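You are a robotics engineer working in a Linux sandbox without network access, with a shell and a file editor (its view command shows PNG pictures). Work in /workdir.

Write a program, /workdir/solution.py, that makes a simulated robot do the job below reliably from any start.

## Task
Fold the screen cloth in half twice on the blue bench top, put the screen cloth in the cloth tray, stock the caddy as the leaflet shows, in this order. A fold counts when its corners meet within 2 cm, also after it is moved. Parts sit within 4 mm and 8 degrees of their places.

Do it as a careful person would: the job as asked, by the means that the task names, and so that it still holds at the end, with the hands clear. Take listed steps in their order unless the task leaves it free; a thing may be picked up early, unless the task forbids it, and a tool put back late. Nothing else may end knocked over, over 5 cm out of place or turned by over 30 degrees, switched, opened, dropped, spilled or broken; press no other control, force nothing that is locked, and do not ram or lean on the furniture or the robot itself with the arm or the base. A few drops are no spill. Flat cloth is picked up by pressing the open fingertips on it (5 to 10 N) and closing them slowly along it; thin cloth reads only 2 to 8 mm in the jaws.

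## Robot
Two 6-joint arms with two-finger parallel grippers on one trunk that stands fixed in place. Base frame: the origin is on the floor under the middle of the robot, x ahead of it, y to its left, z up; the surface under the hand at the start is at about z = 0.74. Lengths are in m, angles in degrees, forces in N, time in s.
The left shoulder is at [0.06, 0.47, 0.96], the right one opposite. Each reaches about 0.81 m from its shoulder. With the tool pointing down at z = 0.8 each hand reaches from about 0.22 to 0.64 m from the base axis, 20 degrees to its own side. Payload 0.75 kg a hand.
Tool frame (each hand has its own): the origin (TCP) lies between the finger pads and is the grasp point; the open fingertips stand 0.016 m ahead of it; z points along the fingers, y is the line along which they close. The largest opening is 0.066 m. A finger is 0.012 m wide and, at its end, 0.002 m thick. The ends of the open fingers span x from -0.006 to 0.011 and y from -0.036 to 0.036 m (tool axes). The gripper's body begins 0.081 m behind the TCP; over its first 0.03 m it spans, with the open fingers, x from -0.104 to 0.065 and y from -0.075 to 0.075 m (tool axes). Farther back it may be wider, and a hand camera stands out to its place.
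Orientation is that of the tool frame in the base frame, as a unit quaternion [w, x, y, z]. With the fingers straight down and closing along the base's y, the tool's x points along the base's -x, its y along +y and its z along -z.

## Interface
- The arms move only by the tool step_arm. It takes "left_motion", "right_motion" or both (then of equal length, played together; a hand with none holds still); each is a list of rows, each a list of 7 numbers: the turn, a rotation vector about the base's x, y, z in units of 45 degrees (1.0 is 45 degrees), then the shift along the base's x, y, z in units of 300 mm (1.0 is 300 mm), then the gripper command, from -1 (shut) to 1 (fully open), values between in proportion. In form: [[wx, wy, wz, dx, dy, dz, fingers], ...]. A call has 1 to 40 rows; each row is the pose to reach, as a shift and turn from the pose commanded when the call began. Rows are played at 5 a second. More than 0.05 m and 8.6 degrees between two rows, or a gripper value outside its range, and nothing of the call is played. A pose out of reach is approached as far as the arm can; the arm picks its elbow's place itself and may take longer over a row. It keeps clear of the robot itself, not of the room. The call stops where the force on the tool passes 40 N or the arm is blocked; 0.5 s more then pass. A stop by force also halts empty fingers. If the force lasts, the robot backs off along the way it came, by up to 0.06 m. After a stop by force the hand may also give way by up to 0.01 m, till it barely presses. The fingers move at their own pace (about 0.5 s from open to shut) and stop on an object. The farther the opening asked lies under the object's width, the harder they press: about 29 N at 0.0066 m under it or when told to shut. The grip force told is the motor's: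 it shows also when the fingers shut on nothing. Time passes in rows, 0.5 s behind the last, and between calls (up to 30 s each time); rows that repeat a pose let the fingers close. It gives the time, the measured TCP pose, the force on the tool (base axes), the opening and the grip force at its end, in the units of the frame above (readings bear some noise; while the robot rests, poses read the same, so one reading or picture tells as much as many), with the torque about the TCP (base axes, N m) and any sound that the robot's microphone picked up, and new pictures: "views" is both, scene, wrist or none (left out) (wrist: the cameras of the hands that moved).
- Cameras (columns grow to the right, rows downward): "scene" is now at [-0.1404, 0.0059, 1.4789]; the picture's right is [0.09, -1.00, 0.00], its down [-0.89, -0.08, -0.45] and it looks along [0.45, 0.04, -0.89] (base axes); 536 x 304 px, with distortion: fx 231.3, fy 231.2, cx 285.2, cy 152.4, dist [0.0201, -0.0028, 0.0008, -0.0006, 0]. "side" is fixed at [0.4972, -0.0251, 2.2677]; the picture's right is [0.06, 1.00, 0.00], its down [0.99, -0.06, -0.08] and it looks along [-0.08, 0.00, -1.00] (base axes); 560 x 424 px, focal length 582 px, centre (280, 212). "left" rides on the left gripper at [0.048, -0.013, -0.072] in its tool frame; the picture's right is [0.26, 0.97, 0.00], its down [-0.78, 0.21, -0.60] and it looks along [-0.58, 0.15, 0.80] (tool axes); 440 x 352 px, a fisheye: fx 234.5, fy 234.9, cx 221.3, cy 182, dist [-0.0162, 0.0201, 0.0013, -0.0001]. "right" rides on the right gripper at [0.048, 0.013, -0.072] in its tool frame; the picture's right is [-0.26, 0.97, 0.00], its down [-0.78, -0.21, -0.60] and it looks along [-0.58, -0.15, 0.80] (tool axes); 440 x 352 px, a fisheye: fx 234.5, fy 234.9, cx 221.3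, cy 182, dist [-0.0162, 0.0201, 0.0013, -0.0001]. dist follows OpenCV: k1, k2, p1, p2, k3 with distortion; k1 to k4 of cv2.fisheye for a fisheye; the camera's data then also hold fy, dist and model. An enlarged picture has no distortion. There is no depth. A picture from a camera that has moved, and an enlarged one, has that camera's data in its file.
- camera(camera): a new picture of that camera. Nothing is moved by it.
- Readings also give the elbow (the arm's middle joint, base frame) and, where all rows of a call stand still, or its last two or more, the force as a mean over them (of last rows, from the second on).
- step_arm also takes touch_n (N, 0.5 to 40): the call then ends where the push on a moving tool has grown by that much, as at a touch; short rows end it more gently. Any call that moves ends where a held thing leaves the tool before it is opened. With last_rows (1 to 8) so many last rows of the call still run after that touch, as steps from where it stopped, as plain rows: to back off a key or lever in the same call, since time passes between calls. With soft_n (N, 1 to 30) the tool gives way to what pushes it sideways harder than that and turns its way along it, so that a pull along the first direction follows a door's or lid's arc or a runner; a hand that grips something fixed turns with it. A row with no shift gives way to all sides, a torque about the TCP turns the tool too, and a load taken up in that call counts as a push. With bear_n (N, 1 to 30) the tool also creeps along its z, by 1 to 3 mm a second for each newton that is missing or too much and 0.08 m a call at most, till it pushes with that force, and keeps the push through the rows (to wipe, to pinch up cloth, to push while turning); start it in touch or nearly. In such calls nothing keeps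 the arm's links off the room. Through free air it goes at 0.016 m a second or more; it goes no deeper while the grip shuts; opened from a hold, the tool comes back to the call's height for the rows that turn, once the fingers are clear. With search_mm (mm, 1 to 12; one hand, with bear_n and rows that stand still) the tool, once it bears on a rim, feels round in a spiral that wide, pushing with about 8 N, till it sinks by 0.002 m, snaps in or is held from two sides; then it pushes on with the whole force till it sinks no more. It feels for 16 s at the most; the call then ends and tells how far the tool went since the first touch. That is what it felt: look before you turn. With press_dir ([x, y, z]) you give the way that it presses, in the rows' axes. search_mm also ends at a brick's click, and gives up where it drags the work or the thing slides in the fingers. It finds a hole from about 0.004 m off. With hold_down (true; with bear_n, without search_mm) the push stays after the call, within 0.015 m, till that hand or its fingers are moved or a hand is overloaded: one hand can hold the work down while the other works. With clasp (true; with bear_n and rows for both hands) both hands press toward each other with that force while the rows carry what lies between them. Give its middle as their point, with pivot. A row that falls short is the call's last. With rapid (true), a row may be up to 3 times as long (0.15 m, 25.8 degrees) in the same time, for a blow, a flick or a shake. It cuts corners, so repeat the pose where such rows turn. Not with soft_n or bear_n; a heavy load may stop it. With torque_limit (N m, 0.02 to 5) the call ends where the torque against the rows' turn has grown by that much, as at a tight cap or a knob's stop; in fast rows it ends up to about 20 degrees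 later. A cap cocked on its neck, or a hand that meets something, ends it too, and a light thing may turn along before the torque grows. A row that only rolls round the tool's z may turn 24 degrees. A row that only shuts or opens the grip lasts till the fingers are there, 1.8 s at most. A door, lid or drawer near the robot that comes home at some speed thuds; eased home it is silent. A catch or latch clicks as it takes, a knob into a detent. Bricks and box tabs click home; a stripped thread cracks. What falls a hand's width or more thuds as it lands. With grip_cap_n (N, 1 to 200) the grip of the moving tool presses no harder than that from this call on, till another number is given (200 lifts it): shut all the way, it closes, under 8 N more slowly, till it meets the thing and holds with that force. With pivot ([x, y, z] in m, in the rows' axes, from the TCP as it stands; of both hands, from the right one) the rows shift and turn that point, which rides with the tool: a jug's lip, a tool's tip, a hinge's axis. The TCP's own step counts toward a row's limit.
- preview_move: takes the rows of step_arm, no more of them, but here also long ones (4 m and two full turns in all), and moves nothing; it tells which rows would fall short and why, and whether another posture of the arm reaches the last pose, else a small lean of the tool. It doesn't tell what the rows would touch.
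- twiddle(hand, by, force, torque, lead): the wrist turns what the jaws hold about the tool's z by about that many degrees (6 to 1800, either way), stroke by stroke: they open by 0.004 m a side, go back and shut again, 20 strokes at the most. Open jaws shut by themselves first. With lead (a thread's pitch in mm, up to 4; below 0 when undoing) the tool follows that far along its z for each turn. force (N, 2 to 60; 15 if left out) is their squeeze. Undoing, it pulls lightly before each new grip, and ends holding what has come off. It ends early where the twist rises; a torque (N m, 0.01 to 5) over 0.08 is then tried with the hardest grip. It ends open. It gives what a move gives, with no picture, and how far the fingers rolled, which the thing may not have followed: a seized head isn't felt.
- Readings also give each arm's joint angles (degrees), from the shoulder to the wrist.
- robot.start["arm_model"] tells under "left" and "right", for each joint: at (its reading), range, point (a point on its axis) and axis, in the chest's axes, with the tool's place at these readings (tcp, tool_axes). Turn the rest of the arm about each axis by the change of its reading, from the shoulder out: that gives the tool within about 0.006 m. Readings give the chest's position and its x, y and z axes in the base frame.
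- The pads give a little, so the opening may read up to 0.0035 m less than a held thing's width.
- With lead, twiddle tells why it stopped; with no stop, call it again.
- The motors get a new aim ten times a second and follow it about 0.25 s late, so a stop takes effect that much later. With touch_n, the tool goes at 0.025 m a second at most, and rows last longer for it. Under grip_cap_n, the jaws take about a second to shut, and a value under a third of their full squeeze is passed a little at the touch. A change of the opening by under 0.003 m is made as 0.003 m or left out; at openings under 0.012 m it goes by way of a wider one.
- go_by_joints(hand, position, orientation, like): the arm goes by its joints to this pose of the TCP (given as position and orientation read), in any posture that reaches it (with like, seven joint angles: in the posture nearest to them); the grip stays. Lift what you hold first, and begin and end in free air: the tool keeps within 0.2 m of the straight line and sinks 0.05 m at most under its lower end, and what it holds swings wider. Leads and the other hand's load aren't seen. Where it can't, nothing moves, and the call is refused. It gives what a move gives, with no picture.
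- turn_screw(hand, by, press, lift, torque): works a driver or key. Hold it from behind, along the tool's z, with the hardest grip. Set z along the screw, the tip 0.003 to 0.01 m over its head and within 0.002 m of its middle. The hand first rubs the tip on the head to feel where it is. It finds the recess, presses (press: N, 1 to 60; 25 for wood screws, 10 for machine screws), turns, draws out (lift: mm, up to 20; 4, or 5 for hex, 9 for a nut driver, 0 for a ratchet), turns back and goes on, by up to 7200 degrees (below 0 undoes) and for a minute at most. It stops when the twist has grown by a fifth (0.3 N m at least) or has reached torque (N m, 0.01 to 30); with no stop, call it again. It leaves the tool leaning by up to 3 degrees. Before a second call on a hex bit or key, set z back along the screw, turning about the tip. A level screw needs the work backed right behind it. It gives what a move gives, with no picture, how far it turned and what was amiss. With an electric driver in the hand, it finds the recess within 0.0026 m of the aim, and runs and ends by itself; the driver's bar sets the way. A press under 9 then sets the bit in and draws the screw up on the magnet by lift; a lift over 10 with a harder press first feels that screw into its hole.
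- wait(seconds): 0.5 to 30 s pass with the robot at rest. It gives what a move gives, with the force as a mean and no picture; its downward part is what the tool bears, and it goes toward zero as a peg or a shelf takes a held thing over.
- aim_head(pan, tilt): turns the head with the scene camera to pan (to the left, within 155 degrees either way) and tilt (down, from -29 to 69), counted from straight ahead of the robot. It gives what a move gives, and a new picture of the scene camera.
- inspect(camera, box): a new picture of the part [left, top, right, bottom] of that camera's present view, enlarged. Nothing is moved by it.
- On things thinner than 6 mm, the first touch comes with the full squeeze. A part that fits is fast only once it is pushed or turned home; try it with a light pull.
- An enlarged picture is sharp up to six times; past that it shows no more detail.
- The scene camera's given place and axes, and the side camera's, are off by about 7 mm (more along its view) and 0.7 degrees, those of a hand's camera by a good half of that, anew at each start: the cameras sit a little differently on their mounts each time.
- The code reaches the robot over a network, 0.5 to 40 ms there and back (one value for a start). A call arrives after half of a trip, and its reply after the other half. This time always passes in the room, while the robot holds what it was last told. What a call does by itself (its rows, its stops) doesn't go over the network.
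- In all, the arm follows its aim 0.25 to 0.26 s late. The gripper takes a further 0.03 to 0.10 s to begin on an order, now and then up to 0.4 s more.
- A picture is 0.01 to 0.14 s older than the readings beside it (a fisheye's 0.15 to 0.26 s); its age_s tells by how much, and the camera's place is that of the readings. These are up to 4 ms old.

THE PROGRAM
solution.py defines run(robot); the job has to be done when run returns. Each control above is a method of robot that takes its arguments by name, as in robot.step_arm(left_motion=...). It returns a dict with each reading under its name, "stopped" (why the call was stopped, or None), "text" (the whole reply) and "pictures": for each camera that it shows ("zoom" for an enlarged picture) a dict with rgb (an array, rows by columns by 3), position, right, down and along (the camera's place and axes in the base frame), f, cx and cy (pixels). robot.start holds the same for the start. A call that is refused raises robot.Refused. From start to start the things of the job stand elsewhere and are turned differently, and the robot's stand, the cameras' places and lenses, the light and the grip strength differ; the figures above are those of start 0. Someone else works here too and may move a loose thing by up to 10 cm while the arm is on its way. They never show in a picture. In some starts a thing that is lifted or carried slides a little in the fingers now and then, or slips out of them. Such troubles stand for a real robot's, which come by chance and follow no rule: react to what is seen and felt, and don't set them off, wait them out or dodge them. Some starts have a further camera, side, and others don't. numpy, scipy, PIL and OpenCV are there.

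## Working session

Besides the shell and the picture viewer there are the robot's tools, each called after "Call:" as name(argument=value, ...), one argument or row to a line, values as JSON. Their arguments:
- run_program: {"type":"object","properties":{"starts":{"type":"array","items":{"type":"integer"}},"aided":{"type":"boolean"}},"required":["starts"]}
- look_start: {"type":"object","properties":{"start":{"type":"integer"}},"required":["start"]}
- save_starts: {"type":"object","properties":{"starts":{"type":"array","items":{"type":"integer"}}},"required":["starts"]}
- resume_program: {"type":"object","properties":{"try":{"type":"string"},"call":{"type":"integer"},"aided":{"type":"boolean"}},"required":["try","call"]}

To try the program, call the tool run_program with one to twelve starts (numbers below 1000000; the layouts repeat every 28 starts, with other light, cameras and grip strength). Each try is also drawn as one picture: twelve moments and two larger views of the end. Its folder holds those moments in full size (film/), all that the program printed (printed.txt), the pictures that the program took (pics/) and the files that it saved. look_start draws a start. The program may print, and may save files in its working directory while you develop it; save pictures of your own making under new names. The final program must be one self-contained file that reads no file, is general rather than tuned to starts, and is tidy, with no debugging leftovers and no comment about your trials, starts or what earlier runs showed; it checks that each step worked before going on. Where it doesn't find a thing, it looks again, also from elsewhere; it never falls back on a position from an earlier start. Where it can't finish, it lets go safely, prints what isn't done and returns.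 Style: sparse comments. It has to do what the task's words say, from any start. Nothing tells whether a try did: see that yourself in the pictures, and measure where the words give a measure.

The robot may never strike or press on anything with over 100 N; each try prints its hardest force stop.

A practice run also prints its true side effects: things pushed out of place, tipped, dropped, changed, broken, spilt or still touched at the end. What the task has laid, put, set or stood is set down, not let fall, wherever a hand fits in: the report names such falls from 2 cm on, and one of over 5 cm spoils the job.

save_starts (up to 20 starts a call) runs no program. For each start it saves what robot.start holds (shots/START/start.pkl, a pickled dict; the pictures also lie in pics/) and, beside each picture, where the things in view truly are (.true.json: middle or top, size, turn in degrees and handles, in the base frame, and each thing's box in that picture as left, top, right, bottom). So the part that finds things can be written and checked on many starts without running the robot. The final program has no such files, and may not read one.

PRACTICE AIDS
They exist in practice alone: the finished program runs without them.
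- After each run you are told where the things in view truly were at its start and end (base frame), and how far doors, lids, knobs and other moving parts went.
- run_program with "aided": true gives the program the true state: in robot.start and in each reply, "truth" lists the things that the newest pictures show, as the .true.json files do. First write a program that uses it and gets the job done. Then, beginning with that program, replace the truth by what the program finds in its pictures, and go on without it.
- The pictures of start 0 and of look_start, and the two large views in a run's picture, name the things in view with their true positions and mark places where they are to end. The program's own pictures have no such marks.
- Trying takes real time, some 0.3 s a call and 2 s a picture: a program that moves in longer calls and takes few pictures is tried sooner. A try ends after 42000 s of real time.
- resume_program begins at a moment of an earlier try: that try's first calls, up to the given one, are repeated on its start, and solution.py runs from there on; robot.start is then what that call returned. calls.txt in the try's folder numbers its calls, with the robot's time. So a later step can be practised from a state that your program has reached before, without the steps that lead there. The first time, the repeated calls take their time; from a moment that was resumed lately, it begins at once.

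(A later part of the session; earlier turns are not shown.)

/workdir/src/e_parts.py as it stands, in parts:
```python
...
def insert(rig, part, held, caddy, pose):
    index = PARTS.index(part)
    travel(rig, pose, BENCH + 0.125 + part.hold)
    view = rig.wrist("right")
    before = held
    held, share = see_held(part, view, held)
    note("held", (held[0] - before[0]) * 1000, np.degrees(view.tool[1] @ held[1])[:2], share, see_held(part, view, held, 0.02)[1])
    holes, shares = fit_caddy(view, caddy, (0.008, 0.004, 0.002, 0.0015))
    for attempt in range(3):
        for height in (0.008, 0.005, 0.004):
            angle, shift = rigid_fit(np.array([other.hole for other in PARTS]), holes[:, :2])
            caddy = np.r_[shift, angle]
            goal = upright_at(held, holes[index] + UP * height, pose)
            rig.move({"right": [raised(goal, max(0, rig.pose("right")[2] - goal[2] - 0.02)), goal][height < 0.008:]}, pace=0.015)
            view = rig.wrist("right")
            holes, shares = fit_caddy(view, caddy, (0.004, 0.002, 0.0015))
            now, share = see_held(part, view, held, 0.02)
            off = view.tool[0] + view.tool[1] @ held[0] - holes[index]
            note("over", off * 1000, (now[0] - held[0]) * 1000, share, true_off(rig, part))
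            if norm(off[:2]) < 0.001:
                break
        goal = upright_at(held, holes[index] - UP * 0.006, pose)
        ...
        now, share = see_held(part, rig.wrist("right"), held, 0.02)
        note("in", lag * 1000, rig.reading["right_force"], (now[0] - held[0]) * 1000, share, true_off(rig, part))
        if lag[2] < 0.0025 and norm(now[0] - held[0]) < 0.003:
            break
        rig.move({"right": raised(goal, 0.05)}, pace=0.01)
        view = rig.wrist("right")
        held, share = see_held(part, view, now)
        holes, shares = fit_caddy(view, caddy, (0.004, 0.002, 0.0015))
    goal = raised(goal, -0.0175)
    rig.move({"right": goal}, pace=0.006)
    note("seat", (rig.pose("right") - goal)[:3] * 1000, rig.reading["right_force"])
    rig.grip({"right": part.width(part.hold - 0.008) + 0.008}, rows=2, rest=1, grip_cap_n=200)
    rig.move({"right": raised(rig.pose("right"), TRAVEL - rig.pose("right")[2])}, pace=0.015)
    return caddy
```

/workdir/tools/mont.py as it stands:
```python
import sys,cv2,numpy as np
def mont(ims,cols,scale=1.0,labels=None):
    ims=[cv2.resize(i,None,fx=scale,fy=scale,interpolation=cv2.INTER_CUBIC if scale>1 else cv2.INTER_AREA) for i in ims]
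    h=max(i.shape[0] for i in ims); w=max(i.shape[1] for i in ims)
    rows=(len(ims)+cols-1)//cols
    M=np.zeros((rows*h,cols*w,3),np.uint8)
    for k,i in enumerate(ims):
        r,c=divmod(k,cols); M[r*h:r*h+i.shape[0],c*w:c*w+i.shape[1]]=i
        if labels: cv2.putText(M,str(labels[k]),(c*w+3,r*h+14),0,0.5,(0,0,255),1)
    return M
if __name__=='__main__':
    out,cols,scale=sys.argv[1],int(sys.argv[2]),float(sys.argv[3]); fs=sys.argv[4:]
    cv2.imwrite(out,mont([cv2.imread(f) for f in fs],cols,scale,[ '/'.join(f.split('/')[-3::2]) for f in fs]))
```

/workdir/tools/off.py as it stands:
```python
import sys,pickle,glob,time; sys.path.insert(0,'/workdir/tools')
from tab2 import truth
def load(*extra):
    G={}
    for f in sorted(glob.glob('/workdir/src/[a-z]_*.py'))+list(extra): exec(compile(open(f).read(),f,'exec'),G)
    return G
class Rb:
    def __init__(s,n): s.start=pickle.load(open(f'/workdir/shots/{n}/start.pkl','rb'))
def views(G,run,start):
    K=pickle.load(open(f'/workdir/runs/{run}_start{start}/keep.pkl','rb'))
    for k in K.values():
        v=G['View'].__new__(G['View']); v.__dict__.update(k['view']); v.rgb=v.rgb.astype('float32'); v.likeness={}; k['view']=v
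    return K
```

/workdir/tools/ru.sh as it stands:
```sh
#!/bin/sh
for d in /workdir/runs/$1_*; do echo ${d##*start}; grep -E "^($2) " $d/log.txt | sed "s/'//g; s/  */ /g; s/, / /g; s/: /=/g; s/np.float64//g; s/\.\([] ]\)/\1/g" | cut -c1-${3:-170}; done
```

```bash
cd /workdir
for s in 0 8 35 54; do echo == $s; grep -E '^(N (---|in|held|seat)|STOP|SHORT)' runs/047_start$s/log.txt | sed 's/^N //' | tr '\n' ' ' | sed 's/---/\n/g' | sed -E 's/ +/ /g' | cut -c1-330; echo; done; grep -E 'over' runs/047_start54/log.txt | head -20
```

```text
== 0

 screen spray [60.1 0. ] 18.35 held [-0.1 2.5 0.6] [ 1.8 -2.6] 0.54 0.42 in [-0.3 -0.1 -1.1] [5.4, 1.0, 3.0] [ 0.4 -0.4 0.2] 0.52 true [-0.8 0.7] z-9 t0 seat [-0.6 0.9 1.1] [6.2, 2.2, 8.8] 
 solvent bottle [5.2 0. ] 74.62 held [ 1.2 -1.2 0.7] [-0.1 -0. ] 0.61 0.52 in [-0.1 -0.8 -0.5] [2.7, 1.4, 4.2] [-0.4 -0.4 1. ] 0.42 true [-0.5 -0.3] z-8 t0 seat [-0.4 0.7 0.4] [2.1, 0.4, 7.2] 
 air blower [41.8 0. ] 6.48 held [-0.8 3. 0.8] [ 0.3 -1.5] 0.25 0.37 in [-0.1 0. -0.6] [3.3, 0.2, 3.5] [0.1 0.2 0.3] 0.25 true [ 0.3 -1.3] z-10 t0 seat [0.6 0. 3. ] [1.5, -0.2, 8.7] 
 finger cot tube [31.6 -5. ] -46.99 held [-0.7 1.6 -2.6] [-0.6 -0.6] 0.51 0.48 in [-0.4 1.2 0.8] [5.1, 0.3, 3.5] [0.5 0. 0.4] 0.36 true [-0.8 1.9] z-6 t0 seat [ 0.1 -0.1 0.6] [4.0, -0.1, 6.1] 
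 sticker tub [41.5 0. ] 5.41 held [-1.6 1.7 -0.9] [-0.5 -2.3] 0.58 0.33 in [ 0.2 0.7 -0.2] [4.3, -0.5, 4.0] [-0.1 -0.3 0.2] 0.45 true [1.3 0.8] z-8 t1 seat [0.6 0.4 1. ] [2.4, 0.4, 7.9] 
 inspection torch [10.7 0. ] 12.52 held [ 0.9 0.8 -0.6] [ 0.4 -0.2] 0.60 0.49 in [ 0.3 0. -0.4] [2.9, 1.0, 5.9] [ 1.8 -0.7 -0.7] 0.38 true [ 1.2 -0.1] z-9 t1 seat [ 1.1 -0. 1.5] [4.0, 1.7, 6.5] 
 lens brush [46.9 0. ] 68.92 held [ 0.6 -0.8 -2.4] [ 1.1 -0.7] 0.47 0.25 in [-0.2 0.3 0. ] [3.3, 0.5, 4.4] [ 0.6 -0.1 -0.6] 0.18 true [ 0.1 -0.3] z-8 t1 seat [-0.2 -0.8 1.2] [3.7, 1.8, 7.7] 
 swab tube [11.1 0. ] 25.65 held [ 0.7 -1.1 -0.3] [-1. 0.1] 0.49 0.33 in [ 0. -0.4 -0.5] [3.0, 1.9, 5.1] [-0.3 -0. -0.1] 0.35 true [-0.5 -0.3] z-10 t0 seat [0.8 1.2 2.6] [3.0, 1.6, 10.2] 

== 8

 screen spray [ 2.9 10. ] 23.44 held [0.1 0.8 0.6] [ 0.8 -1. ] 0.44 0.30 in [-0.6 -0.3 -0.7] [3.8, 2.4, 4.0] [ 1. -0.7 -0.5] 0.38 true [-0.5 -1.4] z-8 t1 seat [-0.3 -0.3 -0.1] [10.8, 5.0, 9.6] 
 solvent bottle [45.8 25. ] 9.68 held [ 2.3 -1.3 -0.2] [1.4 0.6] 0.52 0.46 in [ 0.7 -0.6 -1.1] [2.4, 2.0, 3.3] [-1.2 0.3 0.8] 0.48 true [0.5 0.4] z-8 t0 seat [-0.2 0.2 0.8] [3.5, 1.7, 6.4] 
 air blower [12.7 0. ] 14.18 held [ 0.8 0.8 -0.4] [ 2.7 -0.6] 0.40 0.34 in [ 0. 0.6 -0.4] [3.8, 1.2, 4.3] [0.2 0.3 0.5] 0.36 true [-2.5 1.2] z-7 t3 seat [ 0.4 -0.9 0.2] [6.7, 1.9, 7.1] 
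 finger cot tube [ 48.7 -15. ] -89.92 held [ 0.8 -2.9 -2.3] [0.2 0.2] 0.51 0.42 in [-0.6 -0.7 -0.8] [-3.4, -1.8, 3.6] [ 0.5 -0.3 0. ] 0.37 true [-0.6 -1.1] z-10 t1 seat [-0. -0.4 2. ] [0.1, -0.7, 7.6] 
 sticker tub [49.1 0. ] 16.32 held [ 1. 0.6 -0.9] [ 0.4 -0.6] 0.65 0.42 in [-0.9 -0.1 -0.4] [3.7, 1.8, 3.4] [ 0.1 -0.1 0.2] 0.42 true [1. 0.] z-10 t1 seat [-1.2 -0.1 2.3] [2.5, 1.0, 9.6] 
 inspection torch [23.4 0. ] 22.46 held [ 0.3 0.7 -0.4] [ 0.3 -0.7] 0.50 0.38 in [-1.2 -0.6 -2. ] [-3.6, -1.2, 2.7] [ 1.3 0.1 -1. ] 0.32 true [-0.1 -1.2] z-10 t1 seat [ 1.2 1.5 -0.8] [7.3, 3.4, 6.9] 
 lens brush [41.9 0. ] 57.66 held [ 0.4 0.1 -1.2] [-0.7 0.1] 0.48 0.28 in [-1.1 0.9 -1.9] [-0.8, -1.1, 3.8] [-0. 0.2 -0.4] 0.19 true [-1. 0.5] z-9 t0 seat [ 0.3 -0.9 0.7] [7.5, 4.9, 9.1] 
 swab tube [29.6 5. ] 32.87 held [-0.3 0.1 -0.6] [ 0. -0.2] 0.43 0.32 in [ 0.2 -1. -2.2] [3.4, 3.2, 5.3] [ 0.2 0.1 -0.2] 0.38 true [ 1. -0.8] z-10 t0 seat [-1.1 1.1 1.6] [1.7, 0.5, 8.8] 

== 35

 screen spray [13.4 0. ] 10.88 held [ 0.2 -1.1 0. ] [-0.5 1. ] 0.59 0.44 in [ 0.9 0. -0.5] [4.1, 0.5, 4.5] [ 0.2 -0.5 0.3] 0.45 true [0.5 0.9] z-9 t1 seat [ 0.2 -0.6 1.9] [1.6, 0.1, 9.7] 
 solvent bottle [34.6 0. ] 47.18 held [-0.6 0. 0.3] [0.3 0.1] 0.60 0.44 in [-0.8 -1.2 -1.4] [-1.0, 0.4, 4.0] [-0.3 -0.3 0.2] 0.41 true [-1.8 -1.5] z-9 t0 seat [-0.4 -0.5 1.3] [1.0, -0.5, 7.8] 
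 air blower [25.9 0. ] -3.16 held [-0.3 1.8 0.8] [ 0.6 -1.8] 0.36 0.35 in [ 1. -0.2 5.2] [-7.9, 1.7, 14.1] [0.3 0.4 0.8] 0.37 true [ 1.5 -1.3] z-3 t1 in [-0.4 -0.4 -1.3] [3.3, 0.7, 4.1] [0.7 0.1 0.1] 0.35 true [-0.5 -0.3] z-9 t2 seat [ 0.3 -0.5 0.8] [2.6, -0.3, 7.7] 
 finger cot tube [42.2 5. ] 44.42 held [-0.7 0.2 -0.9] [-0.5 -0.2] 0.51 0.47 in [0.1 0. 0.7] [3.9, 1.3, 5.8] [0.3 0.4 0. ] 0.42 true [-0.1 0.4] z-7 t0 seat [-0.8 -0.6 1.2] [2.5, 1.2, 5.0] 
 sticker tub [53.4 0. ] -1.89 held [-0.5 -0.6 0.3] [-0.3 0.6] 0.73 0.53 in [0.5 0.5 0.2] [2.0, -1.7, 5.0] [ 0.2 0.2 -0.4] 0.45 true [2. 1.3] z-8 t1 seat [ 0.8 -0. 1.2] [0.1, 0.7, 10.5] 
 inspection torch [-6.7 0. ] 6.63 held [-0.3 0.4 -1.8] [-0.7 -0.5] 0.54 0.39 in [-1. 0.9 -0.9] [0.5, 0.6, 4.8] [ 0.2 -0.1 -0.2] 0.25 true [0.4 1. ] z-9 t1 seat [1. 0.9 1.8] [2.4, 0.4, 9.9] 
 lens brush [29.1 0. ] 63.94 held [ 0.2 0.7 -2.6] [-0.7 -0.6] 0.55 0.35 in [0. 0. 0.1] [3.5, 1.9, 5.6] [-0.3 0.4 -0.8] 0.32 true [-0. -0.5] z-8 t1 seat [ 0.1 -0.4 1.7] [3.1, 0.8, 10.2] 
 swab tube [ -4.3 -15. ] 21.12 held [-1. 0.3 -2.6] [-0.6 -0.3] 0.44 0.42 in [0.6 0.8 0.5] [3.6, 1.8, 4.7] [ 0.2 -0.3 -0.1] 0.36 true [1.7 0.1] z-9 t1 seat [0.4 1. 2.2] [8.9, 5.1, 11.6] 

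== 54

 screen spray [12.1 0. ] 7.89 held [-0.3 0.5 -1.4] [ 0.4 -1.7] 0.55 0.46 in [ 0.2 0.4 -1.2] [5.4, 0.1, 3.2] [ 0.9 -0.3 -0.2] 0.43 true [-0.6 -1.1] z-9 t2 seat [0.4 0.4 1. ] [5.6, 0.4, 7.9] 
 solvent bottle [25. 0.] 41.25 held [-1.7 -0. -1.7] [0.2 0.2] 0.53 0.44 in [-0.4 -0. -1.2] [4.8, 0.4, 3.9] [-0.3 -0.2 0.2] 0.34 true [-1.2 0.2] z-8 t1 seat [-0.4 0. 0.5] [5.2, -0.4, 7.4] 
 air blower [-0.9 0. ] -31.46 held [-0.4 0.2 0.4] [-0.6 -0.2] 0.30 0.31 in [-0.7 -0. -2. ] [-1.0, -1.5, 2.2] [-0.2 -0.3 -1.2] 0.25 true [-0.5 -2.7] z-9 t0 seat [-0.2 0.9 0.6] [5.9, 1.4, 8.0] 
 finger cot tube [64.8 -5. ] 42.78 held [0.2 0.5 1.7] [ 0.6 -0.5] 0.55 0.39 in [0.2 0.8 0.1] [5.0, 0.4, 4.0] [ 0.3 0.1 -0.1] 0.26 true [2.4 0.4] z-7 t0 seat [-0.8 -0.6 -0.1] [0.3, 1.0, 6.3] 
 sticker tub [45.2 20. ] -4.89 held [ 1.6 -1.4 -0.5] [-0.1 0.9] 0.62 0.35 in [ 0.1 0.3 -1.2] [6.3, 2.4, 4.7] [ 1.3 0.3 -1. ] 0.28 true [ 0.2 -0.8] z-8 t0 seat [-0.2 -0.5 0.6] [1.9, 0.7, 6.4] 
 inspection torch [27.1 10. ] 9.87 held [ 0.5 -1.1 -0.8] [-0.8 -0.1] 0.59 0.44 in [-0.4 -0.1 0. ] [4.8, 2.1, 3.5] [ 0.8 1.2 -1.1] 0.48 true [-1.2 -0.9] z-8 t1 seat [ 0.6 -0.4 0.9] [5.5, 1.6, 6.2] 
 lens brush [31.7 35. ] 85.00 held [ 2.6 -0.3 0.8] [-0.6 1.5] 0.55 0.40 in [-0.2 0.2 -1.8] [-7.2, -0.1, 3.2] [-0.7 -0.4 0.6] 0.37 true [-1.2 0.3] z-10 t1 seat [1.9 1.2 1.3] [11.9, -2.2, 5.4] 
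 swab tube [11.6 0. ] -0.35 held [ 1.3 -0.6 -0.7] [-0. 0.1] 0.53 0.38 in [0.9 0.3 5.9] [16.1, 1.7, 13.0] [-0. -0.1 -0.4] 0.40 true [3.1 0.3] z-2 t0 in [-0.1 0.7 -2.8] [8.5, -1.1, 4.4] [ 0.9 -0.4 -0.1] 0.40 true [1.1 0.3] z-11 t1 seat [ 0.6 -0.2 1.2] [3.4, 0.9, 7.1] 

N over [-0.4 -0.1  7.9] [ 0.8 -0.2 -0. ] 0.38 true [-0.6 -1.1] z6 t2
N over [-1.  -2.   6.3] [-0.5 -0.4 -0.1] 0.38 true [-2.2 -0.8] z5 t0
N over [0.8 0.3 5.7] [-0.2 -0.7  0.3] 0.35 true [-0.2  0.2] z4 t1
N over [-0.5 -1.7  5.7] [ 0.7 -0.1 -1. ] 0.31 true [-0.5 -3.7] z4 t0
N over [-2.5  0.2  2.5] [ 0.1 -0.3 -0.6] 0.29 true [-1.5 -1.7] z1 t1
N over [0.6 0.3 3.8] [ 0.3 -0.3 -0.9] 0.27 true [ 0.5 -2.7] z2 t0
N over [-2.   0.2  6.2] [-0.3  0.4 -0.8] 0.33 true [-0.6 -0.6] z4 t0
N over [-0.4  0.3  2.6] [ 0.   0.2 -0.9] 0.29 true [ 1.4 -0.6] z2 t0
N over [-0.3 -1.5  5.9] [ 0.7  0.4 -0.9] 0.42 true [ 0.2 -2.8] z5 t0
N over [-2.4 -0.5  2.9] [ 0.5  0.5 -0.9] 0.42 true [-1.8 -0.8] z2 t0
N over [0.5 0.9 5. ] [ 1.   0.6 -0.9] 0.45 true [ 1.2 -0.8] z4 t0
N over [-1.8  0.3  7. ] [ 0.6  1.4 -1. ] 0.54 true [-2.2  0.1] z4 t1
N over [-2.2  0.1  2.4] [ 0.6  1.1 -1.4] 0.51 true [-2.2  0.1] z0 t1
N over [0.6 0.4 3.2] [ 0.9  1.  -1. ] 0.52 true [-0.2  0.1] z0 t1
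N over [-2.2  0.4  6.9] [ 0.7 -0.6 -0.3] 0.33 true [-2.2  0.3] z4 t2
N over [0.7 0.1 3.6] [ 0.2 -0.1 -0.3] 0.26 true [0.8 0.3] z1 t2
N over [-0.6 -0.9  7.7] [ 0.2  0.1 -0.1] 0.39 true [ 1.1 -0.7] z6 t0
N over [-1.3 -0.7  5. ] [-0.2  0.  -0.4] 0.38 true [ 1.1 -0.7] z3 t0
N over [0.2 0.3 3.3] [-0.3  0.4 -0.4] 0.40 true [3.1 0.3] z1 t0
N over [-0.8  0.9  8.7] [ 0.6 -0.2  0.2] 0.40 true [1.1 0.3] z5 t1
```

```bash
cd /workdir && sed -i 's/for height in (0.008, 0.005, 0.004):/for height in (0.010, 0.007, 0.006):/; s/\[height < 0.008:\]/[height < 0.010:]/; s/goal = raised(goal, -0.0175)/goal = raised(goal, -0.0165)/' src/e_parts.py && tools/ru.sh 040 'T (f1|take|f2|  down|tray| held|  held|wait)' 200; tools/ru.sh 041 'T (f1|f2|iron)' 200
```

```text
29
T f1 (3 4 2) (1 0 2) (142 74) (-155 70)
T take 0.0049 0.0046 (0 -2 -4) drawn 27 (-18 6 0) (1 5 1)
T held (2 5 2) (-53 -1 14) (-53 -3 9) max 56 top 32 0.0049 (-1 -0 0)
T f2 sweep 8 z 9 inc 32 (3 4 2) (-14 2 17) (-22 -0 19) max 30 top 20
T wait (3 4 2) (-14 2 17) (-22 -0 19) max 30 top 20
T tray hang 0.0106 0.0038 0.0034 (17 20 21) (6 25 23) (3 22 31) max 30 top 39 (33 48 11)
30
T f1 (-1 25 -1) (-3 1 2) (157 44) (-140 73)
T take 0.0037 0.0033 (3 -1 -4) drawn 27 (-11 6 0) (-4 25 -1)
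T held (-5 26 0) (-55 8 12) (-51 7 7) max 56 top 32 0.0034 (-1 1 0)
T f2 sweep 8 z 11 inc 31 (-5 25 0) (-16 13 16) (-24 13 16) max 31 top 30
T wait (-5 25 0) (-16 13 16) (-24 13 16) max 31 top 30
T tray turn 0.005 0.005 0.0046 (0 15 4) (-4 9 15) (-13 11 16) max 21 top 30 (82 56 4)
31
T f1 (5 11 0) (3 9 2) (148 50) (-150 62)
T take 0.0048 0.0048 (8 -5 -5) drawn 25 (-12 4 0) (1 13 0)
T held (1 11 1) (-61 5 15) (-51 -1 10) max 64 top 31 0.0048 (-1 1 1)
T f2 sweep 25 z 11 inc 31 (1 12 1) (11 15 15) (-7 13 15) max 24 top 30
T wait (1 12 1) (11 15 15) (-7 13 15) max 24 top 30
T tray hang 0.0044 0.0044 0.0044 (8 10 16) (9 40 10) (-5 50 13) max 51 top 33 (69 20 5)
35
T f1 (-4 20 -1) (-3 4 1) (145 61) (-155 65)
T take 0.0031 0.0031 (-7 -5 -9) drawn 25 (-14 6 0) (-18 31 -1)
T held (-18 32 0) (-58 13 16) (-66 10 12) max 68 top 35 0.0031 (-1 -0 0)
T f2 sweep 8 z 12 inc 30 (-18 32 0) (-30 20 25) (-42 17 6) max 45 top 47
T wait (-18 32 0) (-30 20 25) (-42 17 6) max 45 top 47
37
T f1 (5 11 0) (3 4 2) (148 51) (-149 67)
T take 0.0056 0.0053 (7 1 -6) drawn 69 (-57 13 0) (0 12 0)
T held (-1 12 0) (-58 5 16) (-51 6 11) max 60 top 29 0.0053 (0 0 0)
T f2 sweep 25 z 15 inc 49 (0 12 0) (-10 11 16) (-16 7 19) max 26 top 20
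T wait (0 12 0) (-10 11 16) (-16 7 19) max 26 top 20
T tray hang 0.0073 0.0069 0.006 (6 -2 5) (2 5 15) (-9 4 28) max 28 top 41 (70 67 4)
38
T f1 (4 5 2) (5 2 2) (139 75) (-160 68)
T take 0.0058 0.005 (8 2 -5) drawn 75 (-70 18 0) (1 6 1)
T held (1 6 1) (-62 2 17) (-55 3 12) max 65 top 32 0.005 (0 0 0)
T f2 sweep 25 z 14 inc 49 (1 6 1) (-11 10 14) (-19 8 17) max 27 top 18
T wait (1 6 1) (-11 10 14) (-19 8 17) max 27 top 18
T tray turn 0.0065 0.0061 0.005 (14 -9 4) (10 4 15) (2 2 21) max 24 top 33 (61 69 4)
43
T f1 (2 22 0) (1 2 2) (147 55) (-151 67)
T take 0.0054 0.0054 (2 -0 -4) drawn 47 (-40 15 1) (-8 25 -1)
T held (-8 25 0) (-58 12 16) (-55 13 12) max 61 top 31 0.0054 (0 0 0)
T f2 sweep 25 z 10 inc 43 (-7 22 0) (-6 12 16) (-13 8 19) max 24 top 26
T wait (-7 22 0) (-6 12 16) (-13 8 19) max 24 top 26
T tray hang 0.0092 0.0075 0.0051 (0 18 4) (1 15 11) (-10 13 22) max 24 top 34 (65 56 4)
48
T f1 (2 5 1) (2 1 2) (144 74) (-155 69)
T take 0.0051 0.0051 (-0 1 -2) drawn 27 (-33 15 0) (-0 6 1)
T held (-0 6 1) (-57 -3 8) (-57 -2 7) max 58 top 24 0.0051 (-1 1 0)
T f2 sweep 8 z 9 inc 32 (6 5 2) (-0 2 18) (-7 3 21) max 23 top 22
T wait (6 5 2) (-0 2 18) (-7 3 21) max 23 top 22
T tray turn 0.0082 0.0066 0.0055 (17 -8 4) (12 -1 14) (6 -1 18) max 19 top 32 (51 76 4)
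52
T f1 (-1 28 -1) (-3 0 2) (141 52) (-154 69)
54
T f1 (2 8 1) (1 2 2) (136 76) (-162 65)
T take 0.005 0.005 (4 0 -4) drawn 90 (-79 7 0) (1 7 1)
T held (0 7 1) (-57 2 12) (-53 2 10) max 58 top 29 0.005 (0 0 0)
T f2 sweep 25 z 13 inc 50 (2 6 2) (-2 10 15) (-7 5 18) max 20 top 20
T wait (2 6 2) (-2 10 15) (-7 5 18) max 20 top 20
T tray turn 0.004 0.004 0.0036 (14 9 4) (12 16 15) (3 16 20) max 23 top 35 (54 58 4)
29
T f1 (5 5 2) (3 4 2) (138 79) (-158 65)
T f2 sweep 20 z 13 inc 36 (3 5 1) (-7 8 16) (-15 4 17) max 24 top 21
T iron 0 0 (-2 -13) (3 5 1) (-2 9 10) (-11 5 14) max 19 top 21
T iron 0 8 (-2 -14) (3 5 1) (-2 10 11) (-11 5 14) max 19 top 21
T iron 0.03 0 (16 -19) (4 4 1) (-1 10 11) (-5 5 15) max 17 top 22
30
T f1 (1 7 1) (-1 -1 2) (150 66) (-148 74)
T f2 sweep 20 z 12 inc 37 (3 5 2) (2 4 15) (-4 1 22) max 22 top 23
T iron 0.028 0 (11 -18) (3 4 2) (5 3 12) (-1 1 20) max 20 top 21
T iron 0 0 (1 -121) (3 4 2) (5 3 12) (-1 1 20) max 20 top 21
T iron 0 8 (4 -12) (3 4 2) (8 2 8) (4 -1 11) max 12 top 20
35
T f1 (2 9 0) (2 5 2) (139 72) (-158 63)
T f2 sweep 20 z 11 inc 34 (0 10 0) (1 16 14) (-4 7 18) max 21 top 27
T iron 0 0 (0 -14) (1 10 1) (4 17 9) (1 8 14) max 20 top 26
T iron 0 8 (-1 -14) (1 9 1) (5 16 8) (1 7 13) max 19 top 26
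T iron 0.03 0 (18 -20) (3 9 1) (9 16 9) (5 7 13) max 20 top 26
38
T f1 (7 8 1) (6 4 2) (144 54) (-154 68)
43
T f1 (5 47 -1) (-2 2 2) (143 11) (-148 66)
52
T f1 (-4 21 -1) (-4 1 2) (145 60) (-154 68)
T f2 sweep 20 z 11 inc 40 (-31 44 0) (0 5 17) (-29 8 14) max 54 top 30
T iron 0.028 0 (13 -18) (-24 50 0) (4 10 18) (-26 18 10) max 55 top 49
T iron 0 0 (1 -122) (-23 49 0) (4 10 18) (-26 18 11) max 54 top 49
T iron 0 8 (4 -12) (-22 49 0) (4 10 18) (-26 18 8) max 54 top 49
```

```bash
cd /workdir && cat exp/e35.py; cat tools/an42.py | head -30; python tools/mont.py v/m.png 4 0.8 runs/042_start{0,60,93,245}/s_w0.png runs/042_start{0,60,93,245}/s_tray.png runs/042_start{0,60,93,245}/s_w1.png runs/042_start{0,60,93,245}/s_left0.png
```

```text
def run(robot):
    rig=Rig(Spy(robot)); scene,C=prepare(rig); T=rig.robot.T
    keep(rig,'w0',rig.scene())
    keep(rig,'tray',rig.zoom(box([0.42,0.42],0.24)))
    keep(rig,'p0',rig.zoom(at([[0.17,0.05],[0.17,-0.62],[0.7,0.05],[0.7,-0.62]],0.78)))
    rig.aim_head(-28,48); keep(rig,'w1',rig.scene())
    keep(rig,'p1',rig.zoom(at([[0.17,0.05],[0.17,-0.62],[0.7,0.05],[0.7,-0.62]],0.78)))
    keep(rig,'cad',rig.zoom(box(T['cleaning caddy']['centre'],0.15,0.76)))
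    for i,p in enumerate(([0.27,-0.3,1.0,0,-5,0],[0.33,-0.52,1.0,60,0,0],[0.36,-0.1,1.0,-70,0,0])):
        rig.move({'right':np.array(p)},rest=3,pace=0.04); keep(rig,'r%d'%i,rig.wrist('right'))
    pickle.dump((rig.calibration.x,robot.start),open('cal.pkl','wb'))
import sys; sys.path.insert(0,'/workdir/tools')
from off import *
import numpy as np, cv2
np.set_printoptions(precision=2,suppress=True,linewidth=200)
G=load(); globals().update({k:v for k,v in G.items() if not k.startswith('__')})
ST=[0,60,35,93,122,151,210,245,278,307,333]
def offset(K):
    s=K['a']['view']; s2=K['p0']['view']
    # place the early scene zoom with the final calibration
    return s2
def data(s):
    K=views(G,'042',s); x,start=pickle.load(open(f'/workdir/runs/042_start{s}/cal.pkl','rb'))
    class R: pass
    r=R(); r.start=start; rig=Rig(r); rig.calibration.x=x
    for k in K.values(): rig.calibration.place(k['view'])
    a=K['a']['view']; C=quad_corners(*rim_on_bench(a,*cloth_rim(a))); T=np.array(K['a']['truth']['screen cloth']['own_corners'])[:,:2]
    C=np.array([C[norm(C-t).argmin()] for t in T]); ang,sh=rigid_fit(T,C)
    return rig,{k:v['view'] for k,v in K.items()},K['r2']['truth'],lambda xy:spun(np.array(xy)[...,:2],ang)+sh
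if __name__=='__main__':
  P={'solvent bottle':[(20,19,'white'),(50,19,'black'),(86,10,'black')],'screen spray':[(25,16,'teal'),(47,16,'white'),(73,16,'teal'),(108,0,'whitetop')],'finger cot tube':[(18,14.5,'grey'),(70,0,'blacktop')],'air blower':[(25,22,'orange'),(57,17,'orange2')],
  'swab tube':[(22,13,'green'),(86,0,'whitetop')],'lens brush':[(28,10.5,'red'),(57,7,'steel')],'inspection torch':[(35,11.5,'purple'),(84,0,'lens')],'sticker tub':[(25,17.5,'pink'),(58,0,'whitetop')]}
  from collections import defaultdict
  A=defaultdict(list)
  for s in ST:
    rig,V,T,to=data(s)
    for tag in('p0','p1','r0','r1','r2'):
        v=V[tag]; rgb=blur(v.rgb,0.6); b=np.median(rgb[blue(rgb)],0); y=np.median(rgb[yellow(rgb)],0) if yellow(rgb).sum()>100 else b*0
        if tag in('p0','r0'): print(s,tag,b.round(),y.round(),end=' ' if tag=='p0' else '\n')
        for n,L in P.items():
            c=to(T[n]['centre']); d=unit(v.p[:2]-c)
```

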